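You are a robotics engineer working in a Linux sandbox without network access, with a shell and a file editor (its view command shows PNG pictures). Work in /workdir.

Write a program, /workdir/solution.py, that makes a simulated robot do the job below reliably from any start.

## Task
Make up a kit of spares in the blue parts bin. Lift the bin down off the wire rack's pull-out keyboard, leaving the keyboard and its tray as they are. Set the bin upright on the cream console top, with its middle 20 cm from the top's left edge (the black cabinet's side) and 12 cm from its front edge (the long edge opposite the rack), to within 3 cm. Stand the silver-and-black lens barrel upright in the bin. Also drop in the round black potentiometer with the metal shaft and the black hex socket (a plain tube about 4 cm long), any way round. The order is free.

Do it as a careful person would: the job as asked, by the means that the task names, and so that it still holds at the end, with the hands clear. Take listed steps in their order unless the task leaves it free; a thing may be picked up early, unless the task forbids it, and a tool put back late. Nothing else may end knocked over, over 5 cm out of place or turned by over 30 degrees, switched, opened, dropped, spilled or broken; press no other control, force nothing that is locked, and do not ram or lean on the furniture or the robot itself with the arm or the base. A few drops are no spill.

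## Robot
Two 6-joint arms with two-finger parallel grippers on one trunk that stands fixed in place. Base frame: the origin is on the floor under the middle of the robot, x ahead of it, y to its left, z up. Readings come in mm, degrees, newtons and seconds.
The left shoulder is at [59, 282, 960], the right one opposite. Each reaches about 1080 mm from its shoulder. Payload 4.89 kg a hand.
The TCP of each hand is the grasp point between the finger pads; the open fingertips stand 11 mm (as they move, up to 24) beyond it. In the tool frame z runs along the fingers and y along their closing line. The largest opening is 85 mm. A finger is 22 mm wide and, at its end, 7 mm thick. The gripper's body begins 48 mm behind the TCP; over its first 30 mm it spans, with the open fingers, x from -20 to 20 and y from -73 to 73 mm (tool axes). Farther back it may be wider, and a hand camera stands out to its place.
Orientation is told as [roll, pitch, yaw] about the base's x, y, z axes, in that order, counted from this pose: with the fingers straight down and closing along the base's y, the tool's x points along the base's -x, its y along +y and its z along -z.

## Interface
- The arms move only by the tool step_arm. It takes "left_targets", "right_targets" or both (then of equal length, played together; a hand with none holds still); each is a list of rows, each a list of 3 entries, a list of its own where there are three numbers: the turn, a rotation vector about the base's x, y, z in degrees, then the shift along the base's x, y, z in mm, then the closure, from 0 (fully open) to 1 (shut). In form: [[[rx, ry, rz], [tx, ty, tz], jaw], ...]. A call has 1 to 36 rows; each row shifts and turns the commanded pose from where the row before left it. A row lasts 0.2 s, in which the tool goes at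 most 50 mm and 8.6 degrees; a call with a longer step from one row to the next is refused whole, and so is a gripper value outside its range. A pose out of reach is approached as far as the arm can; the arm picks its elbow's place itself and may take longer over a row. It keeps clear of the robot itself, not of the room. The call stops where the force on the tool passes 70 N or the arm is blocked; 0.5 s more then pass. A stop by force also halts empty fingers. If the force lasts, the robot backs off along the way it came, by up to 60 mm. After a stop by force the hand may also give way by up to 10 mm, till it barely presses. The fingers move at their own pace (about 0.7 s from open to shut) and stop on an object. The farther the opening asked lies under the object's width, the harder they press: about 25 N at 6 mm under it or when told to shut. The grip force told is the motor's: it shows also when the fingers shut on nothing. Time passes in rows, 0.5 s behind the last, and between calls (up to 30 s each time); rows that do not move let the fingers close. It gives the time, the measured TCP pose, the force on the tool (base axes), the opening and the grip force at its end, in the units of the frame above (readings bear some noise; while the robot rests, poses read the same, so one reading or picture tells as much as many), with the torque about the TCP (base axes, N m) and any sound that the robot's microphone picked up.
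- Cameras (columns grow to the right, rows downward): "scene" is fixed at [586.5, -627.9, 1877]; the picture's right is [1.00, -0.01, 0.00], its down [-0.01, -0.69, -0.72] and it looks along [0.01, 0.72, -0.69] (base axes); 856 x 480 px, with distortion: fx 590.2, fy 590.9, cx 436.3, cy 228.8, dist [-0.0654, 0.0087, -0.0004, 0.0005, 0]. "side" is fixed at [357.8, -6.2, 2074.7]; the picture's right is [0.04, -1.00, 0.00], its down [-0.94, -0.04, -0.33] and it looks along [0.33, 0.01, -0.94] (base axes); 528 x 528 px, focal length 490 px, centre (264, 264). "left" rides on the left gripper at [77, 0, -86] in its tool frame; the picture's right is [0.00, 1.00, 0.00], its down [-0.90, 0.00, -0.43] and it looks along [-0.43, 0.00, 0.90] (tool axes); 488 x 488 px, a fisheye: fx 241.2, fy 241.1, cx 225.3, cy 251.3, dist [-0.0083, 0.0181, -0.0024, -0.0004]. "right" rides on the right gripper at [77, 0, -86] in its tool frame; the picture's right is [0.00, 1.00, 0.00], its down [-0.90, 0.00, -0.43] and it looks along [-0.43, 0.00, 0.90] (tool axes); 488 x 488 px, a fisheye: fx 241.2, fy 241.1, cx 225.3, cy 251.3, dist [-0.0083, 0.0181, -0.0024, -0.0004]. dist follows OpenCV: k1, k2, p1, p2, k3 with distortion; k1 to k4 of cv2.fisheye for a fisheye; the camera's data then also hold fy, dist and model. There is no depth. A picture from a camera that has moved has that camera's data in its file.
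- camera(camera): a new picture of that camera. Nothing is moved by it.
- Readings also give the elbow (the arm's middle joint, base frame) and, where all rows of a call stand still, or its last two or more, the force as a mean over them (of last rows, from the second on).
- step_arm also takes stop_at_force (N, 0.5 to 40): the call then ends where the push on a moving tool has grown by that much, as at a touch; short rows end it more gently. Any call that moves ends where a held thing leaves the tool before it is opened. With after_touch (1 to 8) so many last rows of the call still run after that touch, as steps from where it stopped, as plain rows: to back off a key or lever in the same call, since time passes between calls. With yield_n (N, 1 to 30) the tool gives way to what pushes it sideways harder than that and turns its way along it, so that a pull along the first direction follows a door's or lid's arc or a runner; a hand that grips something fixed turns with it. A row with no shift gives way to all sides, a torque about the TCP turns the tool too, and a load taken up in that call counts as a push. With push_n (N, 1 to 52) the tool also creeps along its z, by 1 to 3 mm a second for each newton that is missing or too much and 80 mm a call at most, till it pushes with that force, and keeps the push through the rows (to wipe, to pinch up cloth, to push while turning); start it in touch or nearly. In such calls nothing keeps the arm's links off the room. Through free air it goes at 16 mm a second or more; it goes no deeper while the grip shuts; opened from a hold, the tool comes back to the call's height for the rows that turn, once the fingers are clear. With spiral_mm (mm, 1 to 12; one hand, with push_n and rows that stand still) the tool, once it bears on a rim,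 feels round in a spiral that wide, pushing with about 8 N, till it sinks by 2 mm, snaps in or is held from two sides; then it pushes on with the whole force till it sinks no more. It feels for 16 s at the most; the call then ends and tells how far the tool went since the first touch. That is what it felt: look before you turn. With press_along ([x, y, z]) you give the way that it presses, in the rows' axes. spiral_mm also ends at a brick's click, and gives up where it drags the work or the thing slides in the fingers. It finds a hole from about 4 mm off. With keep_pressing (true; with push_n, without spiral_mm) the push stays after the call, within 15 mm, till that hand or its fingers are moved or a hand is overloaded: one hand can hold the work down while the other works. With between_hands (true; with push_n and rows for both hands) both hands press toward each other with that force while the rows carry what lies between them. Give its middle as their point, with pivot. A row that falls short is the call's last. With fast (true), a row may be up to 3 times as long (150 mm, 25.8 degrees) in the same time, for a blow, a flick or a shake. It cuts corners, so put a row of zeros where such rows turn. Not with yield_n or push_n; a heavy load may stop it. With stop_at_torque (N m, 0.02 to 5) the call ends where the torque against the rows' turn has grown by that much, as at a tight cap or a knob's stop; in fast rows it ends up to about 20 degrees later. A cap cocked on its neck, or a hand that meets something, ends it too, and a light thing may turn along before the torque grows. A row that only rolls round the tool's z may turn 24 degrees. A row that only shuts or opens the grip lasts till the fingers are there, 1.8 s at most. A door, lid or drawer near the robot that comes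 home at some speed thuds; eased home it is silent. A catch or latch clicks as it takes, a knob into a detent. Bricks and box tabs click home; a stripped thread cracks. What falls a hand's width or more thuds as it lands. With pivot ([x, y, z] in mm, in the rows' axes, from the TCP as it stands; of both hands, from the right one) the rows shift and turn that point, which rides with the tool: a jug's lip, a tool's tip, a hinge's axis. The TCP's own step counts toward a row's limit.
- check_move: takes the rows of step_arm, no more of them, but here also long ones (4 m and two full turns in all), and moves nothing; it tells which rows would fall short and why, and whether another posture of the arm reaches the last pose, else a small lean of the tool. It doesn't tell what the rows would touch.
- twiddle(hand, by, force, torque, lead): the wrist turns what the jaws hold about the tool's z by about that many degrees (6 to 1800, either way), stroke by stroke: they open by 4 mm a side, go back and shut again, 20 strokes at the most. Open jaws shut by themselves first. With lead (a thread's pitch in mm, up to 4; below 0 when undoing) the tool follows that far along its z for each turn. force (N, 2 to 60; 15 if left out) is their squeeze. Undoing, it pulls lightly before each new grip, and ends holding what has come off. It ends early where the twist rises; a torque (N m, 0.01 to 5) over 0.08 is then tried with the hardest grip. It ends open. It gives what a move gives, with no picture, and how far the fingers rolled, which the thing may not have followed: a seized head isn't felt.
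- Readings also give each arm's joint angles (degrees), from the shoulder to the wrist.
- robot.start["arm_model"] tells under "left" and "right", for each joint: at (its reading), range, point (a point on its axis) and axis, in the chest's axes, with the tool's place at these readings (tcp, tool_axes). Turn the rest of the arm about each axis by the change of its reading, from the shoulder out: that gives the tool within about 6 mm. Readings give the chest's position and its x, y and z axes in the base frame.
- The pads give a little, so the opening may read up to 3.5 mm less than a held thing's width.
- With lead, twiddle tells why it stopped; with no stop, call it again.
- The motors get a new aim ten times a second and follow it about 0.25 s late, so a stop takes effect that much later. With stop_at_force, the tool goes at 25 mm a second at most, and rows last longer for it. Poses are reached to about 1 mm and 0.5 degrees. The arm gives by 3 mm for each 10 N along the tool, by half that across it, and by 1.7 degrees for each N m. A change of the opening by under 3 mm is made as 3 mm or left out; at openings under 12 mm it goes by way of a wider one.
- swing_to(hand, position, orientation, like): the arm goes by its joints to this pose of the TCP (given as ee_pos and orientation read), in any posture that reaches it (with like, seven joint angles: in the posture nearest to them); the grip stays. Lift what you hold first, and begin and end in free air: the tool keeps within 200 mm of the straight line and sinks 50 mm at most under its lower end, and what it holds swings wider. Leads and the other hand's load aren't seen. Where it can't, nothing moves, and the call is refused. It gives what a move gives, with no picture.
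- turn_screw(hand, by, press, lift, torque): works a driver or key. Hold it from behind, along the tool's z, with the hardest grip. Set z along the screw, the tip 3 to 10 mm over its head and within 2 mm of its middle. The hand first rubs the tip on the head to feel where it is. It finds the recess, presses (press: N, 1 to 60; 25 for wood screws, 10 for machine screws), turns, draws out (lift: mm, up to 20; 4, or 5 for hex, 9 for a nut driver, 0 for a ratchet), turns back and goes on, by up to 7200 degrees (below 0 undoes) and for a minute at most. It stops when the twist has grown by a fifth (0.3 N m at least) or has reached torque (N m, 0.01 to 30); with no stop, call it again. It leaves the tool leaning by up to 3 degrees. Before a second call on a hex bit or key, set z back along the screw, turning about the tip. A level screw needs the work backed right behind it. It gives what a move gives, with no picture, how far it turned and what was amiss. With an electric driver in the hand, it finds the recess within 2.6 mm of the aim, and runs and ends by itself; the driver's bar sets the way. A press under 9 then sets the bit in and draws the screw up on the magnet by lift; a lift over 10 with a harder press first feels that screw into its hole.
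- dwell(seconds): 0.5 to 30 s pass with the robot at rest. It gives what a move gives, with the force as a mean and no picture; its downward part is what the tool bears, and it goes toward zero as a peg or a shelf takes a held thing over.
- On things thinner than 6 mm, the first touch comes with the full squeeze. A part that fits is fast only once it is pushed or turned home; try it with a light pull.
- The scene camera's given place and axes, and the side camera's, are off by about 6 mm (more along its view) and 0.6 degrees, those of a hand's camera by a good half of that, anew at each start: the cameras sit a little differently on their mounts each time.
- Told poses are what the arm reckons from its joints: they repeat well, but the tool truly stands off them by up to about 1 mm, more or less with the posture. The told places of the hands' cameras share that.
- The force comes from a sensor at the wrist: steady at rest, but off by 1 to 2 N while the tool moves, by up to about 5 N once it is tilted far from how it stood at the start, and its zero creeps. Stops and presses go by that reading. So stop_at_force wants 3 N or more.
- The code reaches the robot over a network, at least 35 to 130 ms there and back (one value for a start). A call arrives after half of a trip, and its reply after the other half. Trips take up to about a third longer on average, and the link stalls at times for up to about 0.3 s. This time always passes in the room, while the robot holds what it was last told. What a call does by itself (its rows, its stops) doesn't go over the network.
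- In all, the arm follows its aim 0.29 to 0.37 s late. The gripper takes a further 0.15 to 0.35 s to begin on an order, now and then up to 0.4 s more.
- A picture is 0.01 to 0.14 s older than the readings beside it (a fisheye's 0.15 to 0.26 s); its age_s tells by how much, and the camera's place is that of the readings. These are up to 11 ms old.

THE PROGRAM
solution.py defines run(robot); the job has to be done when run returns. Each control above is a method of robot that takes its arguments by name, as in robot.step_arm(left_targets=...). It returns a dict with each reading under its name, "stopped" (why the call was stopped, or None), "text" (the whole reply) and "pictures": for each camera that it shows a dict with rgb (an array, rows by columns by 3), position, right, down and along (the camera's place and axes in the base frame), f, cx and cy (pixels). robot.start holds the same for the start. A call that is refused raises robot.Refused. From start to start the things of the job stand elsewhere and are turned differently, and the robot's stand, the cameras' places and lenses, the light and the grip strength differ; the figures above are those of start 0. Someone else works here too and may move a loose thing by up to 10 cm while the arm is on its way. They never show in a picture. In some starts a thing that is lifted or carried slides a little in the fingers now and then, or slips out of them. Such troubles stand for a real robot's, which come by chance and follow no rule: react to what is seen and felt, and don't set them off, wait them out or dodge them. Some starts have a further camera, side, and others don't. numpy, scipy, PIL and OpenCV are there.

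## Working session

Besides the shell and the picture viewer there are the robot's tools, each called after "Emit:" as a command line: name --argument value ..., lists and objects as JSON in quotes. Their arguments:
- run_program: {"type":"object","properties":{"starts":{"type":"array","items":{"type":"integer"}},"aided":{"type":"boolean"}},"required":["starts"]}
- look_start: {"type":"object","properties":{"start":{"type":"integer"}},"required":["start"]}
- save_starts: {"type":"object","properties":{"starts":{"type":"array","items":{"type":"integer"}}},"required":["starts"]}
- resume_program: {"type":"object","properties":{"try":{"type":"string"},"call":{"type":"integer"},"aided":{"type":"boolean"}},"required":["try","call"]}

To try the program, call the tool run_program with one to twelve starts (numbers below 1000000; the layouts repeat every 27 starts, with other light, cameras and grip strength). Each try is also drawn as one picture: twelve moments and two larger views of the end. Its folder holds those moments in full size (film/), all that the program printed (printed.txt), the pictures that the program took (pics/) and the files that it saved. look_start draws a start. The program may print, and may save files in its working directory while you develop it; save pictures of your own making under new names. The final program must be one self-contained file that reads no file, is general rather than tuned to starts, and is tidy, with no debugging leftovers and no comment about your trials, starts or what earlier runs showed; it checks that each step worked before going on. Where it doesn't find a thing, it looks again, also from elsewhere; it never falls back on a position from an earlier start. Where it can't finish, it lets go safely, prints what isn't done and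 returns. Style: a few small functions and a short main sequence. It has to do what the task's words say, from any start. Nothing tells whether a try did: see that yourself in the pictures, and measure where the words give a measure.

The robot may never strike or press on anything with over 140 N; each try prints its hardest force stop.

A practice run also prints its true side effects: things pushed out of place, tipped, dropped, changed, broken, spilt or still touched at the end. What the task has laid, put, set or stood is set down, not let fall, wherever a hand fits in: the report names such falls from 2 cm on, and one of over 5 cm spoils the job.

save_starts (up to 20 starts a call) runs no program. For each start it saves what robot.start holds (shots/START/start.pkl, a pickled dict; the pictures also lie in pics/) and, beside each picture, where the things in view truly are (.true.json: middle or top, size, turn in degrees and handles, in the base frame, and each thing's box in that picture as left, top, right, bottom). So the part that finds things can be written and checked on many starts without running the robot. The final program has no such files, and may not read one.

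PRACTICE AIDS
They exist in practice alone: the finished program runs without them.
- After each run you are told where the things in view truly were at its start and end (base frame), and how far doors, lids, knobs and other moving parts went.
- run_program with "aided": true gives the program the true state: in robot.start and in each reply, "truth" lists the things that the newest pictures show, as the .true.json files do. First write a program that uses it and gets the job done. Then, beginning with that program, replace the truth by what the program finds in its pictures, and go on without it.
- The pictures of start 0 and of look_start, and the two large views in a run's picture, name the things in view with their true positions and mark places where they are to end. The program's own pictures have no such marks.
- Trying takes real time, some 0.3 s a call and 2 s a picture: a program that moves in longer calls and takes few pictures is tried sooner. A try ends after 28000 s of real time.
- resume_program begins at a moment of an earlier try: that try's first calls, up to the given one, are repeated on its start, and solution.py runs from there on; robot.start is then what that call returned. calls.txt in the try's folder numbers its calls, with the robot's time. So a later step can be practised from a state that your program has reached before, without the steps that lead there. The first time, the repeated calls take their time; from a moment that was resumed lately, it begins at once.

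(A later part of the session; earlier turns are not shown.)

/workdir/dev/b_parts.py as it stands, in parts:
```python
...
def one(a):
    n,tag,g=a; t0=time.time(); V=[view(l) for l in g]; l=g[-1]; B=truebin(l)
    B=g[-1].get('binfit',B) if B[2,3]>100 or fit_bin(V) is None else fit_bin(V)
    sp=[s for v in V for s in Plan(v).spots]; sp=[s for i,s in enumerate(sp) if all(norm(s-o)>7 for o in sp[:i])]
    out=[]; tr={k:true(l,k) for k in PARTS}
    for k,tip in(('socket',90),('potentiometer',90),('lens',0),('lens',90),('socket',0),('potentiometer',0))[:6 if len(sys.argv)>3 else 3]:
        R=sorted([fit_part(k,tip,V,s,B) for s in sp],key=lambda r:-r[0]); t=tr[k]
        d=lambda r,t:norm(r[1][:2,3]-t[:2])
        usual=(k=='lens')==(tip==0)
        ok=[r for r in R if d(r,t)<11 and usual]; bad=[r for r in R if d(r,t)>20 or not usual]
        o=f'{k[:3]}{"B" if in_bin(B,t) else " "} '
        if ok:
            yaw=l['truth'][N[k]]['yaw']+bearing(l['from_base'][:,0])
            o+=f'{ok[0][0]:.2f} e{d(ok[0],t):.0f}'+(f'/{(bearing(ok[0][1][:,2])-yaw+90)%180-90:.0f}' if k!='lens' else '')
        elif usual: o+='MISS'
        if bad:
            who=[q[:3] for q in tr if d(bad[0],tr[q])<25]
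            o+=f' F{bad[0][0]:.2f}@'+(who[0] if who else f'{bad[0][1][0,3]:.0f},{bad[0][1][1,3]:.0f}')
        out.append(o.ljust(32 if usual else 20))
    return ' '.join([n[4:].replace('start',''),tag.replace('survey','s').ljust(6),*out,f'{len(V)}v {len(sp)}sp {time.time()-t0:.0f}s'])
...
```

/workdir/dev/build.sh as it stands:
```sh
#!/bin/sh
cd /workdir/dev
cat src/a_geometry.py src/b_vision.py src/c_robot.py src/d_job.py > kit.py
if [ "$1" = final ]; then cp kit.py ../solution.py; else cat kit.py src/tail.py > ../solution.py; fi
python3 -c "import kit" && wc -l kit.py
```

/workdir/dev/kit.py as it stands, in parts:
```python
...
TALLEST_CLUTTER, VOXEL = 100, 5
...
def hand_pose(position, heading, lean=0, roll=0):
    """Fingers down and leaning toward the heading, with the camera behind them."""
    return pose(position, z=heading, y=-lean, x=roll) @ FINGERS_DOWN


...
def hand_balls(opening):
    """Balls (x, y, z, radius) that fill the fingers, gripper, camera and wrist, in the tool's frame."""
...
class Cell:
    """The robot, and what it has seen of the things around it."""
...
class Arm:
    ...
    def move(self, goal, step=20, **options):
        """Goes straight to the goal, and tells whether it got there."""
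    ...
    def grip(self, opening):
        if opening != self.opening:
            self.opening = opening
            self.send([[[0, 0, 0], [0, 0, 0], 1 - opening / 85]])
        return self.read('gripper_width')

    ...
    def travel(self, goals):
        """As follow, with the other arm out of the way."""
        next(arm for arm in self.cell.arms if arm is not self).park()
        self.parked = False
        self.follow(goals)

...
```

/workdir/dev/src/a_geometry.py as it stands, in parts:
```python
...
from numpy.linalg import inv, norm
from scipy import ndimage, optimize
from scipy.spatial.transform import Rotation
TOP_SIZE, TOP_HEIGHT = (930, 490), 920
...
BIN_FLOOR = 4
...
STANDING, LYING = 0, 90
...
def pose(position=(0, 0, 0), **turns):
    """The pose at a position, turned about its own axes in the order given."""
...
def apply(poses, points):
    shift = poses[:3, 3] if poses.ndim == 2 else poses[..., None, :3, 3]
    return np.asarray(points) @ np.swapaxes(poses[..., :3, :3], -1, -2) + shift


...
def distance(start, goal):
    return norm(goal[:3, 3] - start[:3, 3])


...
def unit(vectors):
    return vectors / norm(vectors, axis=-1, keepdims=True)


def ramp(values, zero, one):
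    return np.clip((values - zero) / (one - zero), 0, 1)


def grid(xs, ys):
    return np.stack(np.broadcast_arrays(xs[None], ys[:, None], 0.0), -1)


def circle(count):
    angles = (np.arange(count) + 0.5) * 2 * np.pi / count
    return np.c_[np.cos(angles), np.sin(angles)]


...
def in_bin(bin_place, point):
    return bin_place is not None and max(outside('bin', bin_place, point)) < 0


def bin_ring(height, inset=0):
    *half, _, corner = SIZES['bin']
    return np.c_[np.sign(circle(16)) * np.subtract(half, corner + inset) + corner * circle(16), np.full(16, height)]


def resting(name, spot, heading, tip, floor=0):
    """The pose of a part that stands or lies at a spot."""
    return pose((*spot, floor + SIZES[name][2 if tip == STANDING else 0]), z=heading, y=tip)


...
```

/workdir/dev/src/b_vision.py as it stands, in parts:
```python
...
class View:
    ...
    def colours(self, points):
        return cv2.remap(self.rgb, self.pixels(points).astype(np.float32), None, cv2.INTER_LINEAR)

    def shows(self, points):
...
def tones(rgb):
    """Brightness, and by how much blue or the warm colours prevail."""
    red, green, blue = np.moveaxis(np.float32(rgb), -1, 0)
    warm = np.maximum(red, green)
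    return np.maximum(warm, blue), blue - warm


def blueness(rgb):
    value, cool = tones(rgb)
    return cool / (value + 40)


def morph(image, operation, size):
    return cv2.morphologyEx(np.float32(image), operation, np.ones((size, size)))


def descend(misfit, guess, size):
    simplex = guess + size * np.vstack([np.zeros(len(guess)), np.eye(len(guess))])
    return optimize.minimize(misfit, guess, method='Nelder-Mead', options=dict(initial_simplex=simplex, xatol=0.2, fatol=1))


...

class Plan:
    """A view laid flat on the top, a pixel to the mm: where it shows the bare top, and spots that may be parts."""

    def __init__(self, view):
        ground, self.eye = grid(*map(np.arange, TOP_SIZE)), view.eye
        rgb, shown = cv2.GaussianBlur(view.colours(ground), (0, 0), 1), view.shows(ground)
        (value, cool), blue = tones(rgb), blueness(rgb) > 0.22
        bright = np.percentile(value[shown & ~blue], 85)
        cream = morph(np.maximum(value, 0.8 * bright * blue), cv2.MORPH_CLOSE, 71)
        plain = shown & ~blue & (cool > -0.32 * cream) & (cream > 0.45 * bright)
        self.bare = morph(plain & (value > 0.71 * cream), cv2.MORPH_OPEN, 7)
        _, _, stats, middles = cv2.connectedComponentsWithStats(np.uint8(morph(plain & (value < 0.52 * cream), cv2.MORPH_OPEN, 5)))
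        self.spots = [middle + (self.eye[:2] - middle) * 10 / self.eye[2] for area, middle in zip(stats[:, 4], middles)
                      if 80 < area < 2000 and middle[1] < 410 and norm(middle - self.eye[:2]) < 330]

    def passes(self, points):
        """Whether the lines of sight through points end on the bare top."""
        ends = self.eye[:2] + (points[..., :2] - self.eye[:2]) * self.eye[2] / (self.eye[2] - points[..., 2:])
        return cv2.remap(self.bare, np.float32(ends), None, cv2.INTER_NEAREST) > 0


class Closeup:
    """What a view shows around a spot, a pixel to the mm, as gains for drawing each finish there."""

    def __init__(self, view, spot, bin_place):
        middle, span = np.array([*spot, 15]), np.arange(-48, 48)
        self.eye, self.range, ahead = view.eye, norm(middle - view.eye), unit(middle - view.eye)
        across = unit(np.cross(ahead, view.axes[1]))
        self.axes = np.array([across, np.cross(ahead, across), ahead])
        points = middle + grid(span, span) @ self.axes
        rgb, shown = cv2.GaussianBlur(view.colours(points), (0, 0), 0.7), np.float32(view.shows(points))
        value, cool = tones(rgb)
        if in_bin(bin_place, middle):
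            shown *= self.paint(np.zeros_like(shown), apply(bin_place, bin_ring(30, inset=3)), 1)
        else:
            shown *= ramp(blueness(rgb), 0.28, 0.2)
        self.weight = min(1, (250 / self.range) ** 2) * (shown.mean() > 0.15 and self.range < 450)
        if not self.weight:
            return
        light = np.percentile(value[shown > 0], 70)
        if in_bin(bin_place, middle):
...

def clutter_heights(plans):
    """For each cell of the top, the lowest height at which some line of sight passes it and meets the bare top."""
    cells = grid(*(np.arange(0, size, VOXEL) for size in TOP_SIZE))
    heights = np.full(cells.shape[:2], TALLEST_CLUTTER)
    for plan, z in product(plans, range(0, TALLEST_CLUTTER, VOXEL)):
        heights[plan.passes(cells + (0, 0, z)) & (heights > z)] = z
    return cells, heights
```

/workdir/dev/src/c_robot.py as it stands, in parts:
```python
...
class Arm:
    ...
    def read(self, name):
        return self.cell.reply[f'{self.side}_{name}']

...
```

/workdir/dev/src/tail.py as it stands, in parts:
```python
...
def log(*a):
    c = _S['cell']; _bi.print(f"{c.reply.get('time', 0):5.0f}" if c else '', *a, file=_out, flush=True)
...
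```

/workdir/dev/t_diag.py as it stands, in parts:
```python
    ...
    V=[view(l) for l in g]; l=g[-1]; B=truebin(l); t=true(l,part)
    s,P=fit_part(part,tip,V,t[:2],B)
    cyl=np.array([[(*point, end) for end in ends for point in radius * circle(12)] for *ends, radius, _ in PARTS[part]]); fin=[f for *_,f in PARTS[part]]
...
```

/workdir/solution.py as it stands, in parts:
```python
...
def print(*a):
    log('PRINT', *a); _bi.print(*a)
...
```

```bash
cd /workdir/dev; cp -r src src_v1; python3 - <<'E'
import re
s=open('src/b_vision.py').read()
a=s.index('class Plan:'); b=s.index('def clutter_heights')
new='''class Plan:
    """A view laid flat on the top, a pixel to the mm: where it shows the bare top, and spots that may be parts."""

    def __init__(self, view):
        ground, self.eye = grid(*map(np.arange, TOP_SIZE)), view.eye
        rgb, shown = cv2.GaussianBlur(view.colours(ground), (0, 0), 1), view.shows(ground)
        (value, cool), blue = tones(rgb), blueness(rgb) > 0.22
        bright = np.percentile(value[shown & ~blue], 85)
        cream = morph(np.maximum(value, 0.8 * bright * blue), cv2.MORPH_CLOSE, 71)
        plain = shown & ~blue & (cool > -0.32 * cream) & (cream > 0.45 * bright)
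        self.bare = morph(plain & (value > 0.71 * cream), cv2.MORPH_OPEN, 7)
        _, _, stats, middles = cv2.connectedComponentsWithStats(np.uint8(morph(plain & (value < 0.52 * cream), cv2.MORPH_OPEN, 5)))
        self.spots = [middle + (self.eye[:2] - middle) * 10 / self.eye[2] for area, middle in zip(stats[:, 4], middles)
                      if 80 < area < 2000 and 5 < min(middle) and middle[1] < 410 and norm(middle - self.eye[:2]) < 330]

    def passes(self, points):
        """Whether the lines of sight through points end on the bare top."""
        ends = self.eye[:2] + (points[..., :2] - self.eye[:2]) * self.eye[2] / (self.eye[2] - points[..., 2:])
        return cv2.remap(self.bare, np.float32(ends), None, cv2.INTER_NEAREST) > 0


def fit_standing_lens(views, bin_place):
    """Score and pose of the standing lens. Its sides mirror the top, so it is found by the round edges of its rim."""
    level, span = grid(*map(np.arange, TOP_SIZE)) + (0, 0, 47), np.arange(-19, 20)
    offsets = span + 1j * span[:, None]
    ring = (np.abs(np.abs(offsets) - 16) < 3) * np.exp(-2j * np.angle(offsets))
    edges, weights = 0, 0
    for view in views:
        down, across = np.gradient(cv2.GaussianBlur(np.log(view.colours(level)[..., 1] + np.float32(20)), (0, 0), 1))
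        weight = view.shows(level) * np.minimum(1, 230 / norm(level - view.eye, axis=-1)) ** 3
        edges, weights = edges + weight * (across + 1j * down) ** 2 / (across ** 2 + down ** 2 + 4e-4), weights + weight
    scores = signal.fftconvolve(edges / (weights + 0.4), ring, 'same').real / np.abs(ring).sum()
    rim = level.reshape(-1, 3)[scores.argmax()]
    return scores.max(), resting('lens', rim[:2], 0, STANDING, BIN_FLOOR * in_bin(bin_place, rim))


class Closeup:
    """What a view shows around a spot, a pixel to the mm, as gains for drawing each finish there."""

    def __init__(self, view, spot, bin_place):
        middle, span = np.array([*spot, 15]), np.arange(-48, 48)
        self.eye, self.range, ahead = view.eye, norm(middle - view.eye), unit(middle - view.eye)
        across = unit(np.cross(ahead, view.axes[1]))
        self.axes = np.array([across, np.cross(ahead, across), ahead])
        points = middle + grid(span, span) @ self.axes
        rgb, shown = cv2.GaussianBlur(view.colours(points), (0, 0), 0.7), np.float32(view.shows(points))
        value, cool = tones(rgb)
        if in_bin(bin_place, middle):
            shown *= self.paint(np.zeros_like(shown), apply(bin_place, bin_ring(30, inset=3)), 1)
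        else:
            shown *= morph(blueness(rgb) < 0.24, cv2.MORPH_ERODE, 5)
        self.weight = min(1, 230 / self.range) ** 3 * (shown[36:60, 36:60].mean() > 0.5 and self.range < 400)
        if not self.weight:
            return
        light = np.percentile(value[shown > 0], 70)
        if in_bin(bin_place, middle):
            odd = stray = ramp(cool / max(np.median(cool[shown > 0]), 10), 0.75, 0.45)
            black, gaudy = odd * ramp(value / light, 0.95, 0.7), 0 * odd
        else:
            shade = value / cv2.blur(morph(np.minimum(value, light), cv2.MORPH_CLOSE, 35) + 1, (9, 9))
            gaudy = ramp(-cool / light, 0.28, 0.4)
            black = ramp(shade, 0.7, 0.52) * (1 - gaudy)
            odd = ramp(cv2.blur(morph(value, cv2.MORPH_GRADIENT, 3), (3, 3)) / light, 0.05, 0.13)
            stray = np.max([ramp(shade, 0.8, 0.6), ramp(value / light, 0.55, 0.4), gaudy], axis=0)
        metal, mirror = odd * (1 - gaudy) * (1 - 0.5 * black), -black - gaudy
        self.gains = np.dstack([2 * black - 1 - mirror, 2 * metal - 1 - mirror, mirror]) * shown[..., None]
        self.stakes, self.stray = shown[..., None] * np.float32([1, 1, 0]), stray * shown

    def paint(self, canvas, points, colour):
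        local = (points - self.eye) @ self.axes.T
        outline = cv2.convexHull(np.int32(16 * (48 + local[:, :2] * self.range / np.maximum(local[:, 2:], 20))))
        return cv2.fillConvexPoly(canvas, outline, colour, cv2.LINE_AA, 4)

    def match(self, cylinders, finishes):
        """What drawing these cylinders gains, less for what sticks out around them, and the most it could gain."""
        canvas = np.zeros(self.gains.shape, np.uint8)
        for index in np.argsort(-norm(cylinders.mean(1) - self.eye, axis=1)):
            self.paint(canvas, cylinders[index], finishes[index])
        fringe = morph(canvas[..., 2], cv2.MORPH_DILATE, 13) - morph(canvas[..., 2], cv2.MORPH_DILATE, 3)
        gain, stake = np.vdot(canvas, self.gains) - np.vdot(fringe, self.stray), np.vdot(canvas, self.stakes)
        return np.array([max(gain, -0.1 * stake), stake]) * self.weight / 255


def fit_part(name, tip, views, spot, bin_place):
    """Score (up to 1) and pose of a standing or lying part whose black end is near a spot."""
    closeups = [closeup for closeup in (Closeup(view, spot, bin_place) for view in views) if closeup.weight]
    cylinders = np.array([[(*point, end) for end in ends for point in radius * circle(12)] for *ends, radius, _ in PARTS[name]])
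    finishes, floor = [finish for *_, finish in PARTS[name]], BIN_FLOOR * in_bin(bin_place, (*spot, 15))

    def place(values):
        return resting(name, values[:2] - black_end(name, pose(z=4 * values[2], y=tip)), 4 * values[2], tip, floor)

    def misfit(values):
        placed = apply(place(values), cylinders)
        gain, stake = sum((closeup.match(placed, finishes) for closeup in closeups), np.array([0, 200]))
        return -gain / stake

    for size in (4, 2):
        fit = descend(misfit, min((np.r_[spot, h / 4] for h in range(0, 360, 20 if tip == LYING else 360)), key=misfit), size)
        spot = fit.x[:2]
        if fit.fun > -0.1:
            break
    return -fit.fun, place(fit.x)


def black_end(name, place):
    return apply(place, (0, 0, sum(PARTS[name][0][:2]) / 2))[:2]


def find_parts(views, spots, bin_place):
    """The parts' poses: each spot is tried as each part, in its usual posture first, and the best matches win."""
    spots, found = [spot for i, spot in enumerate(spots) if all(norm(spot - other) > 7 for other in spots[:i])], {}
    for unusual in (False, True):
        fits = [(*fit_part(name, STANDING if (name == 'lens') != unusual else LYING, views, spot, bin_place), name)
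                for name in PARTS if name not in found for spot in spots]
        for score, place, name in sorted(fits, key=lambda fit: -fit[0]):
            if score > 0.3 and name not in found and all(distance(place, other) > 20 for other in found.values()):
                found[name] = place
    return found


'''
open('src/b_vision.py','w').write(s[:a]+new+s[b:])
g=open('src/a_geometry.py').read().replace('from scipy import ndimage, optimize','from scipy import ndimage, optimize, signal')
open('src/a_geometry.py','w').write(g)
b=open('b_parts.py').read()
b=b.replace("R=sorted([fit_part(k,tip,V,s,B) for s in sp],key=lambda r:-r[0]); t=tr[k]","R=sorted([fit_part(k,tip,V,s,B) for s in sp],key=lambda r:-r[0]) if (k,tip)!=('lens',0) else [fit_standing_lens(V,B)]; t=tr[k]")
b=b.replace("out.append(o.ljust(32 if usual else 20))","out.append(o.ljust(13 if (k,tip)==('lens',0) else 30 if usual else 18))")
open('b_parts.py','w').write(b)
E
./build.sh; export OMP_NUM_THREADS=1; time NV=7 python3 b_parts.py '008*' survey1,survey3,survey5 x
```

```text
878 kit.py
41 s1     soc  0.40 e1/1 F0.14@290,395   pot  0.36 e2/1 F0.13@293,392   len  0.41 e1  len   F0.04@402,314 soc   F0.00@191,65 pot   F0.13@pot    7v 26sp 10s
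41 s3     socB 0.62 e3/-1 F0.16@291,395  pot  0.33 e1/1 F0.59@soc       len  0.40 e2  len   F0.62@soc    socB  F0.32@soc    pot   F0.49@soc    7v 36sp 12s
41 s5     socB 0.58 e1/-1 F0.15@pot      potB 0.48 e1/-1 F0.12@297,390  len  0.38 e2  len   F0.06@pot    socB  F0.03@pot    potB  F0.19@pot    7v 31sp 11s
42 s1     soc  0.50 e1/1 F0.07@len       pot  0.49 e3/1 F0.07@386,302   len  0.41 e4  len   F0.22@602,251 soc   F0.00@71,343 pot   F0.19@pot    7v 36sp 12s
42 s3     socB 0.61 e2/1 F0.09@298,399   pot  0.46 e3/0 F0.59@soc       len  0.41 e4  len   F0.61@soc    socB  F0.20@soc    pot   F0.46@soc    7v 36sp 12s
42 s5     socB 0.61 e2/6 F0.10@pot       potB 0.25 e2/-2 F0.57@soc      lenB 0.59 e2  lenB  F0.09@len    socB  F0.32@267,155 potB  F0.49@soc    7v 31sp 11s
43 s1     soc  0.46 e2/2 F0.09@187,270   pot  0.41 e2/-0 F0.11@soc      len  0.52 e1  len   F0.13@168,324 soc   F0.03@382,399 pot   F0.15@755,211 7v 36sp 13s
43 s3     soc  0.48 e2/1 F0.11@len       pot  0.42 e3/6 F0.12@soc       len  0.49 e3  len   F0.06@159,215 soc   F0.06@750,241 pot   F0.12@pot    7v 39sp 13s
43 s5     soc  0.47 e2/1 F0.11@len       pot  0.41 e2/4 F0.13@691,406   len  0.51 e1  len   F0.02@553,164 soc   F0.02@330,400 pot   F0.12@pot    7v 39sp 13s
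44 s1     soc  0.49 e1/2 F0.14@386,406   pot  0.52 e2/2 F0.13@290,393   len  0.46 e1  len   F0.09@405,408 soc   F0.02@soc    pot   F0.18@pot    7v 29sp 10s
44 s3     soc  0.50 e0/1 F0.14@285,395   pot  0.46 e2/2 F0.13@soc       len  0.45 e1  len   F0.08@407,404 soc   F0.03@soc    pot   F0.12@pot    7v 28sp 10s
45 s1     soc  0.48 e1/1 F0.02@532,131   pot  0.39 e2/1 F0.12@soc       len  0.39 e2  len   F0.03@559,168 soc   F0.02@soc    pot   F0.14@pot    7v 24sp 9s
45 s3     socB 0.66 e2/-1 F0.01@533,131  pot  0.38 e2/1 F0.11@soc       len  0.41 e2  len   F0.06@339,402 socB  F0.00@soc    pot   F0.12@pot    7v 26sp 9s
45 s5     socB 0.66 e2/-1 F0.01@pot      pot  0.44 e2/1 F0.16@soc       len  0.40 e2  len   F0.07@337,401 socB  F0.00@soc    pot   F0.14@pot    7v 26sp 9s
46 s1     soc  0.47 e1/2 F0.04@531,124   pot  0.36 e0/3 F0.04@soc       len  0.43 e0  len   F0.23@486,-19 soc   F0.04@soc    pot   F0.12@pot    7v 30sp 10s
46 s3     socB 0.69 e1/0 F0.04@531,124   pot  0.36 e0/2 F0.24@soc       len  0.42 e0  len   F0.03@pot    socB  F0.12@486,-26 pot   F0.24@soc    7v 36sp 12s
46 s5     socB 0.69 e0/1 F0.03@531,124   pot  0.31 e2/1 F0.17@soc       len  0.41 e1  len   F0.03@557,160 socB  F0.01@soc    pot   F0.09@760,254 7v 30sp 10s
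47 s1     soc  0.53 e2/-0 F0.08@len      pot  0.55 e2/2 F0.14@soc       len  0.43 e4  len   F0.24@651,249 soc   F0.05@682,428 pot   F0.16@pot    7v 36sp 12s
47 s3     socB 0.61 e4/-1 F0.09@528,122  pot  0.51 e3/0 F0.13@soc       len  0.43 e4  len   F0.11@268,453 socB  F0.33@273,152 pot   F0.15@pot    7v 40sp 13s
47 s5     socB 0.61 e3/-1 F0.27@pot      potB 0.51 e3/2 F0.59@soc       lenB 0.61 e1  lenB  F0.12@pot    socB  F0.34@272,152 potB  F0.26@pot    7v 32sp 11s
48 s1     soc  0.48 e1/1 F0.02@527,115   pot  0.44 e2/2 F0.06@soc       len  0.38 e1  len   F0.02@pot    soc   F0.05@soc    pot   F0.17@pot    7v 31sp 10s
48 s3     soc  0.50 e1/1 F0.02@526,114   pot  0.45 e2/1 F0.06@soc       len  0.36 e2  len   F0.04@pot    soc   F0.04@soc    pot   F0.18@pot    7v 30sp 11s
48 s5     soc  0.49 e1/1 F0.20@480,-38   pot  0.47 e2/0 F0.06@soc       len  0.36 e1  len   F0.21@478,-50 soc   F0.04@651,301 pot   F0.17@pot    7v 36sp 12s
49 s1     soc  0.56 e1/0 F0.18@296,394   pot  0.54 e1/2 F0.18@302,391   len  0.46 e2  len   F0.10@pot    soc   F0.04@soc    pot   F0.21@pot    7v 32sp 11s
49 s3     socB 0.62 e1/1 F0.16@294,396   pot  0.51 e1/1 F0.04@soc       len  0.44 e2  len   F0.09@pot    socB  F0.04@soc    pot   F0.19@pot    7v 39sp 13s
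50 s1     soc  0.50 e2/1 F0.11@len       pot  0.50 e4/1 F0.12@soc       len  0.39 e5  len   F0.24@659,245 soc   F0.04@306,440 pot   F0.15@761,245 7v 37sp 13s
50 s3     socB 0.59 e2/4 F0.14@len       pot  0.48 e4/0 F0.59@soc       len  0.44 e5  len   F0.03@561,157 socB  F0.09@758,244 pot   F0.42@soc    7v 43sp 14s
50 s5     socB 0.62 e2/2 F0.06@535,122   potB 0.41 e2/-2 F0.59@soc      lenB 0.61 e2  lenB  F0.05@763,305 socB  F0.30@269,154 potB  F0.42@soc    7v 36sp 12s
51 s1     soc  0.46 e1/1 F0.08@pot       pot  0.54 e1/3 F0.11@soc       len  0.49 e2  len   F0.10@pot    soc   F0.05@soc    pot   F0.18@pot    7v 29sp 11s
51 s3     socB 0.70 e0/-1 F0.11@374,421  pot  0.51 e0/-0 F0.09@soc      len  0.48 e2  len   F0.10@pot    socB  F0.00@257,79 pot   F0.17@pot    7v 34sp 12s
51 s5     socB 0.67 e0/-1 F0.21@pot      potB 0.53 e1/0 F0.14@soc       len  0.52 e2  len   F0.15@pot    socB  F0.17@pot    potB  F0.32@pot    7v 35sp 13s
52 s1     soc  0.45 e1/2 F0.10@290,394   pot  0.52 e0/2 F0.05@soc       len  0.43 e3  len   F0.07@pot    soc   F0.07@337,463 pot   F0.16@pot    7v 31sp 11s
52 s3     socB 0.72 e0/-1 F0.09@290,393  pot  0.52 e1/0 F0.57@soc       len  0.43 e3  len   F0.07@pot    socB  F0.06@339,460 pot   F0.17@pot    7v 31sp 11s
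real	3m13.620s
user	6m2.732s
sys	0m8.115s
```

```bash
cd /workdir/dev; python3 - <<'E'
s=open('src/b_vision.py').read()
s=s.replace("""        else:
            shown *= morph(blueness(rgb) < 0.24, cv2.MORPH_ERODE, 5)
""","""        elif bin_place is not None and bin_place[2, 3] < TALLEST_CLUTTER:
            shown = self.paint(shown, apply(bin_place, np.vstack([bin_ring(-30), bin_ring(30, inset=-2)])), 0)
""")
s=s.replace("gaudy = ramp(-cool / light, 0.28, 0.4)","gaudy = np.maximum(ramp(-cool / light, 0.28, 0.4), ramp(blueness(rgb), 0.2, 0.28))")
open('src/b_vision.py','w').write(s)
s=open('t_diag.py').read()
s=s.replace("s,P=fit_part(part,tip,V,t[:2],B)","s,P=fit_part(part,tip,V,t[:2],B); s,P=fit_part(part,tip,V,black_end(part,P),B)")
open('t_diag.py','w').write(s)
E
./build.sh; export OMP_NUM_THREADS=1; python3 t_diag.py '008*4[1-4]' potentiometer survey1; cp ../v/m0.jpg ../v/m1.jpg; python3 t_diag.py '008*4[1-4]' socket survey1; python3 -c "
import cv2,numpy as np
cv2.imwrite('/workdir/v/m0.jpg',np.vstack([cv2.imread('/workdir/v/m%d.jpg'%i) for i in (1,0)]))"
```

```text
878 kit.py
008_start41 0.36 0.22(152) 0.01(207) 0.54(514) 0.53(332)
008_start42 0.0 0.00(0) 0.00(0) 0.00(0)
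008_start43 0.0 0.00(0) 0.00(0) 0.00(0)
008_start44 0.52 0.38(198) 0.64(207) 0.63(487) 0.59(319)
008_start41 0.4 0.23(139) 0.61(415) -0.10(253) 0.63(539) 0.45(259)
008_start42 0.5 0.12(136) 0.79(406) -0.10(258) 0.73(570) 0.69(279)
008_start43 0.46 0.31(136) 0.71(390) -0.10(245) 0.70(515) 0.57(249)
008_start44 0.49 0.40(136) 0.81(389) -0.10(240) 0.65(500) 0.64(246)
```

View /workdir/v/m0.jpg

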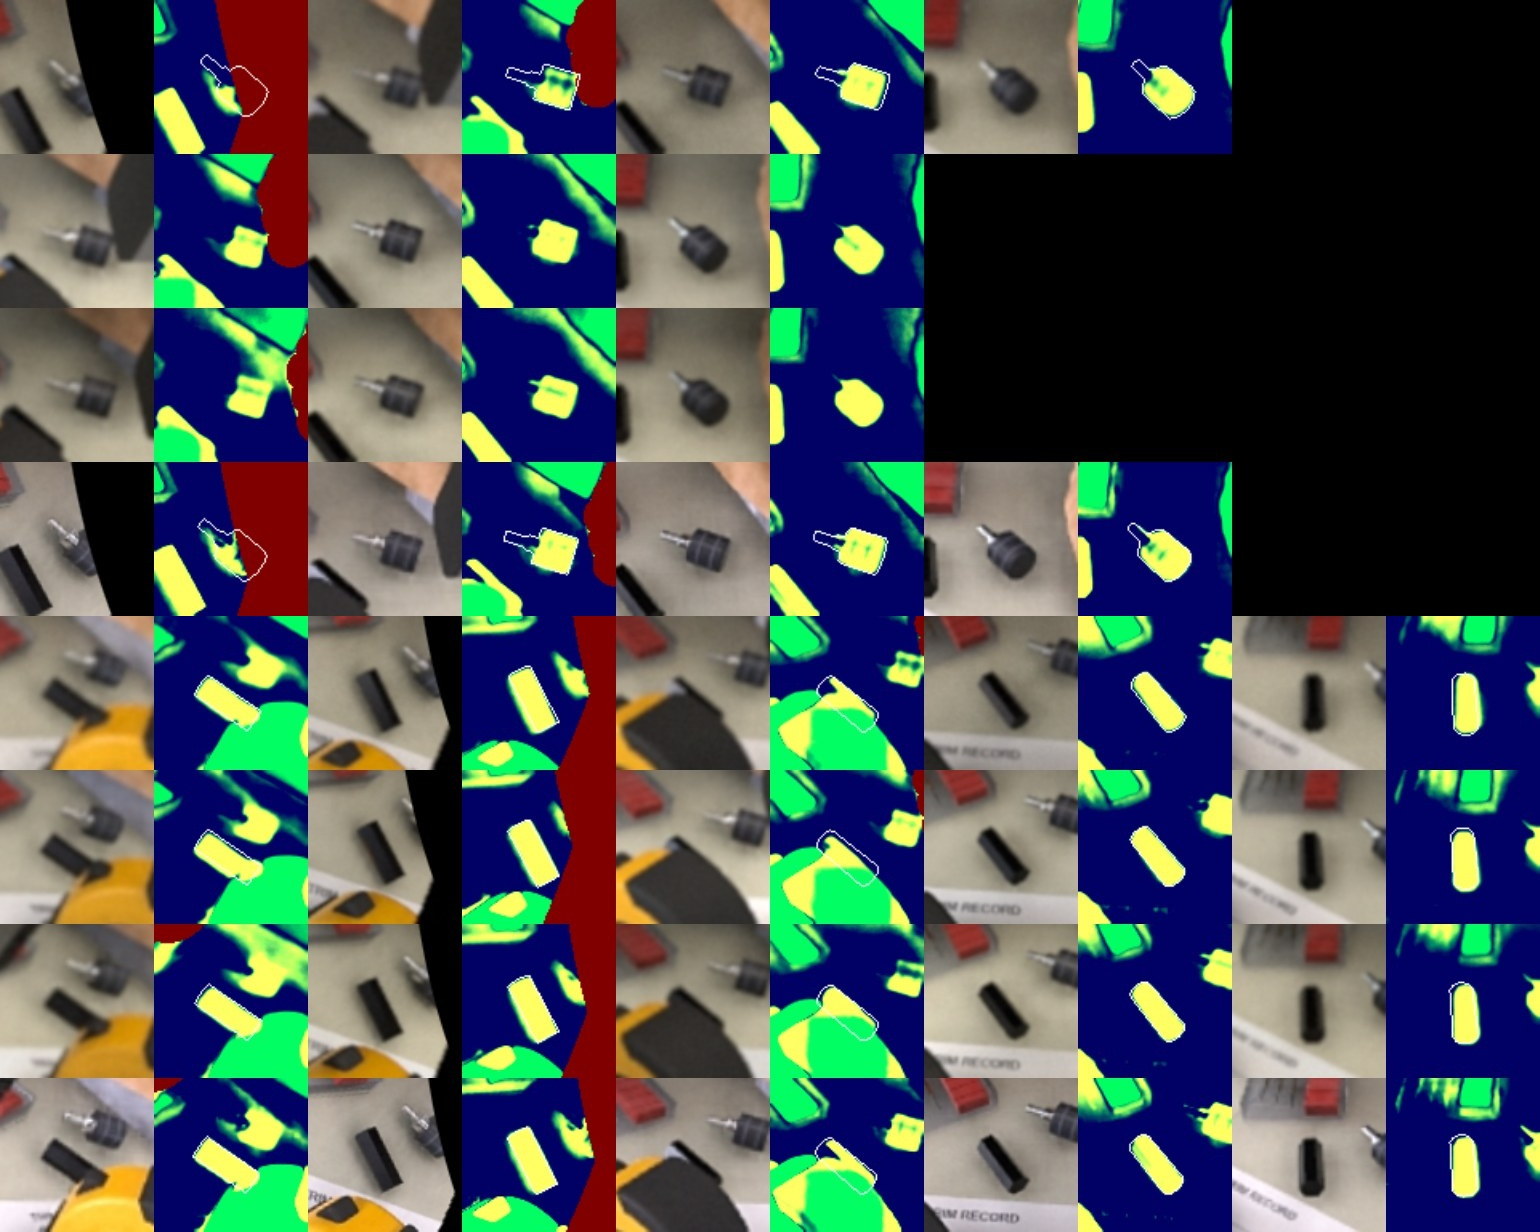

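```bash
cd /workdir/runs; grep -h -A3 "plan potent" 008*/out.txt | grep -E "plan|shut" | cut -c1-170 | head -40; echo; grep -h "plan bin" 008*/out.txt | cut -c1-150 | uniq | head -16; echo; head -48 008_start43/out.txt | cut -c1-190
```

```text
  248 plan potentiometer right cost 13.0 op 45.0 head -213 z [-0.25, 0.37, -0.89] room 14 goal [207. 123.  16.] room 18 cpu 103
  282    shut w 23.2 at [592. 257.  32.] F [0.5, -0.2, 1.8]
  132 plan potentiometer right cost 10.0 op 45.0 head -26 z [-0.3, 0.34, -0.89] room 9 goal [199.  94.  16.] room 12 cpu 34
  154    shut w 22.8 at [596. 265.  31.] F [-1.2, 0.0, -0.1]
  180 plan potentiometer right cost 12.2 op 45.0 head -223 z [-0.36, 0.34, -0.87] room 12 goal [199. 116.  16.] room 11 cpu 114
  312 plan potentiometer right cost 12.2 op 45.0 head -223 z [-0.37, 0.34, -0.87] room 11 goal [199. 116.  16.] room 12 cpu 184
  402 plan potentiometer right cost 13.0 op 45.0 head -226 z [-0.22, 0.35, -0.91] room 11 goal [239. 117.  16.] room 15 cpu 238
  898 plan potentiometer right cost 12.2 op 45.0 head -224 z [-0.36, 0.34, -0.87] room 11 goal [216. 117.  16.] room 9 cpu 495
  987 plan potentiometer right cost 12.2 op 45.0 head -223 z [-0.37, 0.34, -0.87] room 10 goal [197. 117.  16.] room 12 cpu 546
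 1077 plan potentiometer right cost 13.0 op 45.0 head -224 z [-0.23, 0.35, -0.91] room 11 goal [236. 117.  16.] room 15 cpu 601
  164 plan potentiometer right cost 10.0 op 45.0 head -27 z [-0.29, 0.34, -0.89] room 14 goal [244. 120.  16.] room 14 cpu 78
  200    shut w 22.9 at [579. 258.  31.] F [-0.2, 1.0, 1.5]
  225 plan potentiometer right cost 12.2 op 45.0 head -224 z [-0.36, 0.35, -0.87] room 10 goal [202. 122.  16.] room 10 cpu 82
  293 plan potentiometer right cost 12.2 op 45.0 head -224 z [-0.36, 0.35, -0.87] room 10 goal [202. 122.  16.] room 10 cpu 107
  420 plan potentiometer right cost 13.0 op 45.0 head -226 z [-0.22, 0.35, -0.91] room 11 goal [202. 123.  16.] room 14 cpu 159
  447    shut w 23.2 at [596. 266.  28.] F [0.2, 0.6, 0.8]
  174 plan potentiometer right cost 10.0 op 45.0 head -25 z [-0.3, 0.33, -0.89] room 13 goal [200.  89.  16.] room 11 cpu 62
  200    shut w 22.8 at [586. 260.  31.] F [-1.5, -0.5, -1.6]
  225 plan potentiometer right cost 10.0 op 45.0 head -24 z [-0.31, 0.32, -0.89] room 10 goal [200.  89.  16.] room 12 cpu 79
  254    shut w 22.8 at [594. 252.  30.] F [-2.3, 0.2, -1.2]
  324 plan potentiometer right cost 10.0 op 45.0 head -25 z [-0.3, 0.33, -0.89] room 10 goal [160.  88.  16.] room 11 cpu 112
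  356    shut w 22.8 at [595. 258.  30.] F [-1.8, -0.2, -1.2]
  163 plan potentiometer right cost 11.2 op 45.0 head -218 z [-0.13, 0.34, -0.93] room 9 goal [244.  92.  16.] room 10 cpu 41
  185    shut w 22.8 at [586. 262.  31.] F [0.5, -0.9, 0.7]
  213 plan potentiometer right cost 10.0 op 45.0 head -26 z [-0.3, 0.34, -0.89] room 14 goal [203.  91.  16.] room 11 cpu 78
  244    shut w 22.8 at [592. 254.  31.] F [-0.2, 0.3, 0.4]
  134 plan potentiometer right cost 10.0 op 45.0 head -25 z [-0.3, 0.33, -0.89] room 9 goal [200.  91.  16.] room 10 cpu 35
  157    shut w 22.9 at [590. 260.  30.] F [-0.6, -1.4, -0.9]
  190 plan potentiometer right cost 10.0 op 45.0 head -28 z [-0.28, 0.35, -0.89] room 14 goal [204.  92.  16.] room 10 cpu 64
  216    shut w 23.2 at [592. 255.  30.] F [0.7, 0.6, 1.1]
  246 plan potentiometer right cost 13.0 op 45.0 head -229 z [-0.2, 0.36, -0.91] room 11 goal [210. 122.  16.] room 12 cpu 103
  282    shut w 22.9 at [586. 262.  29.] F [-0.6, -0.4, 0.2]

   51 plan bin left cost 5.0 op 36 head 0 z [0.42, 0.08, -0.9] room 9 goal [200. 120.  30.] room 33 cpu 31
   27 plan bin right cost 11.0 op 36 head 90 z [0.01, 0.64, -0.77] room 11 goal [200. 120.  30.] room 34 cpu 12
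   59 plan bin left cost 6.0 op 36 head -0 z [0.5, 0.05, -0.86] room 5 goal [200. 120.  30.] room 34 cpu 57
  678 plan bin left cost 0.0 op 36 head 1 z [-0.01, -0.03, -1.0] room 32 goal [200. 120.  30.] room 35 cpu 380
   60 plan bin right cost 11.0 op 36 head 89 z [0.02, 0.64, -0.77] room 8 goal [200. 120.  30.] room 34 cpu 41
   52 plan bin right cost 11.0 op 36 head -270 z [-0.01, 0.63, -0.78] room 12 goal [200. 120.  30.] room 34 cpu 29
   53 plan bin right cost 11.0 op 36 head -270 z [-0.0, 0.63, -0.77] room 10 goal [200. 120.  30.] room 34 cpu 33
   30 plan bin left cost 7.0 op 36 head -0 z [0.58, 0.07, -0.81] room 5 goal [200. 120.  30.] room 30 cpu 15
   56 plan bin left cost 4.0 op 36 head 0 z [0.34, 0.07, -0.94] room 10 goal [200. 120.  30.] room 33 cpu 45
  150 plan bin left cost 4.0 op 36 head 0 z [0.34, 0.08, -0.94] room 9 goal [200. 120.  30.] room 33 cpu 89
  244 plan bin left cost 4.0 op 36 head 0 z [0.34, 0.07, -0.94] room 9 goal [200. 120.  30.] room 33 cpu 133
  339 plan bin left cost 4.0 op 36 head 0 z [0.34, 0.07, -0.94] room 10 goal [200. 120.  30.] room 33 cpu 171
  429 plan bin left cost 4.0 op 36 head 0 z [0.34, 0.07, -0.94] room 9 goal [200. 120.  30.] room 33 cpu 215
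  520 plan bin left cost 4.0 op 36 head 0 z [0.34, 0.07, -0.94] room 9 goal [200. 120.  30.] room 33 cpu 252
   29 plan bin left cost 4.0 op 36 head -0 z [0.35, 0.07, -0.93] room 9 goal [200. 120.  30.] room 33 cpu 11
   28 plan bin right cost 10.0 op 36 head 89 z [0.01, 0.56, -0.83] room 12 goal [200. 120.  30.] room 34 cpu 12

    0 top score 3.31
    8 top fit 0.74 [ 0.7 -3.1]
    8 console err [-3.9  5.7] 0.2 yaw -45.0
   59 survey 1 bin [398. 371. 342.] e7 soc NONE pot [574. 269.  12.]L e11 len [400. 292.  18.]L e184 cpu 56
   59 plan bin left cost 6.0 op 36 head -0 z [0.5, 0.05, -0.86] room 5 goal [200. 120.  30.] room 34 cpu 57
  100    track bin [0.8 2.5 6.1] err [ 4.6 -1.8  2.2]
  107    shut w 2.7 at [398. 300. 360.] F [1.5, 0.2, 0.9]
  120    lowering from [200.  47.  76.] w 2.7
  122    stop left [201.  46.  48.] w 2.7 F [1.3, -0.9, 1.3]  
  180 survey 2 bin [199. 116.  26.] e6 soc NONE pot [574. 269.  12.]L e11 len NONE cpu 113
  180 plan potentiometer right cost 12.2 op 45.0 head -223 z [-0.36, 0.34, -0.87] room 12 goal [199. 116.  16.] room 11 cpu 114
  218    score 0.29
  218 PRINT Looking again: the potentiometer is not where it was.
  242 survey 3 bin [199. 116.  25.] e6 soc [752. 204.   8.]L e222 pot [574. 270.  12.]L e11 len [405. 268.  18.]L e184 cpu 129
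  242 plan socket right cost 37.0 op 37.0 head 54 z [0.55, 0.68, -0.49] room -3 goal [259. 146.  12.] room 2 cpu 130
  260    score 0.0
  260 PRINT Looking again: the socket is not where it was.
  312 survey 4 bin [199. 116.  26.] e6 soc NONE pot [574. 269.  12.]L e11 len NONE cpu 182
  312 plan potentiometer right cost 12.2 op 45.0 head -223 z [-0.37, 0.34, -0.87] room 11 goal [199. 116.  16.] room 12 cpu 184
  348    score 0.3
  348 PRINT Looking again: the potentiometer is not where it was.
  402 survey 5 bin [199. 117.  26.] e5 soc NONE pot [574. 269.  12.]L e10 len [399. 291.  18.]L e183 cpu 237
  402 plan potentiometer right cost 13.0 op 45.0 head -226 z [-0.22, 0.35, -0.91] room 11 goal [239. 117.  16.] room 15 cpu 238
  437    score 0.32
  437 PRINT Looking again: the potentiometer is not where it was.
  491 survey 6 bin [199. 116.  25.] e6 soc NONE pot [573. 269.  12.]L e10 len [396. 289.  18.]L e180 cpu 286
  491 plan lens right cost 9.0 op 59.0 head -58 z [-0.32, 0.5, -0.81] room 14 goal [179. 146.  27.] room 2 cpu 287
  533    score 0.0
  533 PRINT Looking again: the lens is not where it was.
  587 survey 7 bin [199. 116.  25.] e7 soc NONE pot [574. 269.  12.]L e11 len [427. 184.  18.]L e211 cpu 332
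  587 plan lens right cost 9.0 op 59.0 head -177 z [0.59, 0.03, -0.81] room 12 goal [179. 146.  27.] room 1 cpu 332
  622    score 0.0
  622 PRINT Looking again: the lens is not where it was.
  629    TRUTH moved bin [137.4  94.2  30. ] by 65
  678 survey 8 bin [139.  91.  26.] e5 soc NONE pot [574. 269.  12.]L e11 len [229. 234.  23.]S e8 cpu 380
  678 plan bin left cost 0.0 op 36 head 1 z [-0.01, -0.03, -1.0] room 32 goal [200. 120.  30.] room 35 cpu 380
  719    track bin [3.3 3.6 2.2] err [ 4.6  0.2 -1.8]
  725    shut w 3.2 at [144.  23.  47.] F [0.3, 1.6, 3.7]
  734    lowering from [200.  47.  76.] w 2.7
  736    stop left [201.  47.  48.] w 2.7 F [-0.5, 1.4, 3.3]  
  800 survey 9 bin [197. 117.  25.] e6 soc NONE pot [574. 269.  12.]L e11 len [402. 279.  18.]L e183 cpu 440
  800 plan lens right cost 9.0 op 59.0 head -55 z [-0.34, 0.48, -0.81] room 14 goal [177. 147.  27.] room 2 cpu 440
  840    score 0.04
  840 PRINT Looking again: the lens is not where it was.
  898 survey 10 bin [196. 117.  25.] e6 soc NONE pot [574. 269.  12.]L e11 len NONE cpu 494
  898 plan potentiometer right cost 12.2 op 45.0 head -224 z [-0.36, 0.34, -0.87] room 11 goal [216. 117.  16.] room 9 cpu 495
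  933    score 0.31
  933 PRINT Looking again: the potentiometer is not where it was.
```

```bash
cd /workdir/dev; python3 - <<'E'
s=open('src/b_vision.py').read()
s=s.replace("return np.array([max(gain, -0.1 * stake), stake]) * self.weight / 255","return np.array([max(gain, gain / 5), stake]) * self.weight / 255")
open('src/b_vision.py','w').write(s)
E
./build.sh; cat > exp_touch.py <<'E'
def run(robot):
    c=Cell(robot); T={t['name']:t for t in robot.start['truth']}; t=T['console top']
    c.from_base=inv(pose(t['top'],z=t['yaw'])@pose((-300,-170,0))); a=c.arms[0]
    a.travel([hand_pose((250,80,150),80)])
    for op,lean,roll in[(85,0,0),(58,0,0),(45,0,0),(36,0,0),(23,0,0),(0,0,0),(37,24,0),(37,24,12),(37,0,20),(37,40,0)]:
        h=hand_pose((250,80,0),80,lean,roll); b=hand_balls(op); low=(apply(h,b[:,:3])[:,2]-b[:,3]).min()
        a.move(pose((0,0,-low+30))@h); a.grip(op); a.move(pose((0,0,-low+6))@h)
        a.move(pose((0,0,-low-8))@h,2,stop_at_force=4); p=a.pose[2,3]; f=a.read('contact_force'); st=c.reply['stopped']
        c.reply=robot.dwell(seconds=1)
        print(op,lean,roll,'model',round(-low,1),'stop',round(p,1),f,'after',round(a.pose[2,3],1),a.read('contact_force'),'w',a.read('gripper_width'),str(st)[:60])
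        a.move(pose((0,0,40))@a.pose)
E
cat kit.py exp_touch.py > ../solution.py
```

```text
878 kit.py
```

Emit:
run_program --starts '[0]' --aided true

```text
start 0: the program ran to its end; ended at 85 s after 57 calls; force stops 0; side effects: none; picture: runs/009_start0/film.png
truly, at the start (base frame, mm): parts bin top [860.0, 83.0, 1240.0], turned -45.0 degrees; console top top [651.0, 14.0, 920.0], turned -45.0 degrees; focus lens middle [639.0, -46.0, 943.0], turned -58.0 degrees; ten turn potentiometer middle [914.0, -108.0, 931.0], turned -70.0 degrees; hex socket middle [865.0, -109.0, 927.0], turned 80.0 degrees; tray keyboard escape key middle [788.0, 261.0, 1237.0], slid to -0.0 (shut 0.0, open 3.0); tray keyboard space key middle [810.0, 95.0, 1229.0], slid to -0.0 (shut 0.0, open 3.0); monitor menu button middle [843.0, 338.0, 1372.0], slid to -0.0 (shut 0.0, open 2.0); monitor minus button middle [860.0, 320.0, 1372.0], slid to -0.0 (shut 0.0, open 2.0); monitor plus button middle [878.0, 303.0, 1372.0], slid to -0.0 (shut 0.0, open 2.0); monitor size button middle [896.0, 285.0, 1372.0], slid to -0.0 (shut 0.0, open 2.0); steel tweezers middle [787.0, 254.0, 923.0], turned -45.0 degrees; tweezer leg middle [787.0, 261.0, 923.0], turned to -0.0 degrees (shut 0.0, open 4.0); keyboard tray middle [859.0, 54.0, 1195.0], slid to 200.0 (shut 0.0, open 200.0); black spudger middle [800.0, 277.0, 922.0], turned -34.0 degrees; monitor okay button middle [914.0, 266.0, 1372.0], slid to -0.0 (shut 0.0, open 2.0)
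truly, at the end (base frame, mm): parts bin top [860.0, 83.0, 1240.0], turned -45.0 degrees; console top top [651.0, 14.0, 920.0], turned -45.0 degrees; focus lens middle [639.0, -46.0, 943.0], turned -58.0 degrees; ten turn potentiometer middle [914.0, -108.0, 931.0], turned -70.0 degrees; hex socket middle [865.0, -109.0, 927.0], turned 80.0 degrees; micro fuse middle [719.0, 14.0, 927.0], turned -107.0 degrees; micro fuse middle [723.0, 27.0, 927.0], turned -107.0 degrees; fuse case lid middle [735.0, 36.0, 932.0], turned to -0.0 degrees (shut 0.0, open 160.0); fuse case middle [735.0, 36.0, 925.0], turned -45.0 degrees; tip box lid middle [806.0, 61.0, 938.0], turned to -0.0 degrees (shut 0.0, open 150.0); tape measure middle [783.0, -151.0, 958.0], turned -45.0 degrees; blue tip box middle [807.0, 60.0, 928.0], turned -45.0 degrees; record sheet middle [778.0, -167.0, 920.0], its own corners [[669.0, -165.0, 920.0], [768.0, -275.0, 920.0], [887.0, -168.0, 920.0], [788.0, -58.0, 921.0]], 100% lying open; probe needle middle [852.0, 0.0, 925.0], turned -110.0 degrees; right cabinet door middle [555.0, 730.0, 1331.0], turned to 0.0 degrees (shut 0.0, open 96.0); paper tape roll middle [802.0, 166.0, 926.0], turned -45.0 degrees
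truly, parts that move: tray keyboard escape key slides from 0 (shut) to 3 (open) mm: -0 at the start, -0 to -0 on the way, -0 at the end; tray keyboard space key slides from 0 (shut) to 3 (open) mm: -0 at the start, -0 to -0 on the way, -0 at the end; monitor menu button slides from 0 (shut) to 2 (open) mm: -0 at the start, -0 to -0 on the way, -0 at the end; monitor minus button slides from 0 (shut) to 2 (open) mm: -0 at the start, -0 to -0 on the way, -0 at the end; monitor plus button slides from 0 (shut) to 2 (open) mm: -0 at the start, -0 to -0 on the way, -0 at the end; monitor size button slides from 0 (shut) to 2 (open) mm: -0 at the start, -0 to -0 on the way, -0 at the end; tweezer leg turns from 0 (shut) to 4 (open) degrees: -0 at the start, -0 to -0 on the way, -0 at the end; keyboard tray slides from 0 (shut) to 200 (open) mm: 200 at the start, 200 to 200 on the way, 200 at the end
85 0 0 model 10.9 stop 11.5 [-0.1, 0.3, 0.7] after 11.6 [0.3, 0.1, 0.7] w 85.2 stopped in row 6 (right hand): the force on the tool changed
58 0 0 model 19.7 stop 20.0 [0.1, -0.6, 1.0] after 20.0 [0.4, -0.6, 0.4] w 58.4 stopped in row 6 (right hand): the force on the tool changed
45 0 0 model 22.2 stop 22.5 [0.3, 0.2, 0.6] after 22.5 [0.1, 0.1, 0.2] w 45.2 stopped in row 6 (right hand): the force on the tool changed
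36 0 0 model 23.5 stop 23.7 [0.3, 0.1, 1.3] after 23.7 [0.5, 0.1, 0.7] w 36.4 stopped in row 6 (right hand): the force on the tool changed
23 0 0 model 24.0 stop 24.8 [0.1, -0.2, 0.8] after 24.8 [0.3, -0.3, 0.7] w 23.2 stopped in row 5 (right hand): the force on the tool changed
0 0 0 model 24.0 stop 24.7 [-0.1, -0.5, 1.5] after 24.7 [-0.2, -0.6, 0.6] w 0.0 stopped in row 5 (right hand): the force on the tool changed
37 24 0 model 24.6 stop 26.2 [0.7, -1.1, 0.1] after 26.2 [0.6, -1.0, -0.4] w 36.8 stopped in row 6 (right hand): the force on the tool changed
37 24 12 model 28.3 stop 30.0 [0.5, -1.0, 0.7] after 30.1 [0.2, -1.3, 0.3] w 36.8 stopped in row 4 (right hand): the force on the tool changed
37 0 20 model 29.7 stop 30.3 [-0.1, -0.7, 1.3] after 30.3 [-0.3, -0.6, 0.7] w 36.8 stopped in row 6 (right hand): the force on the tool changed
37 40 0 model 23.3 stop 25.6 [1.4, -2.4, -0.2] after 25.6 [0.9, -2.4, -1.0] w 36.8 stopped in row 5 (right hand): the force on the tool changed
```

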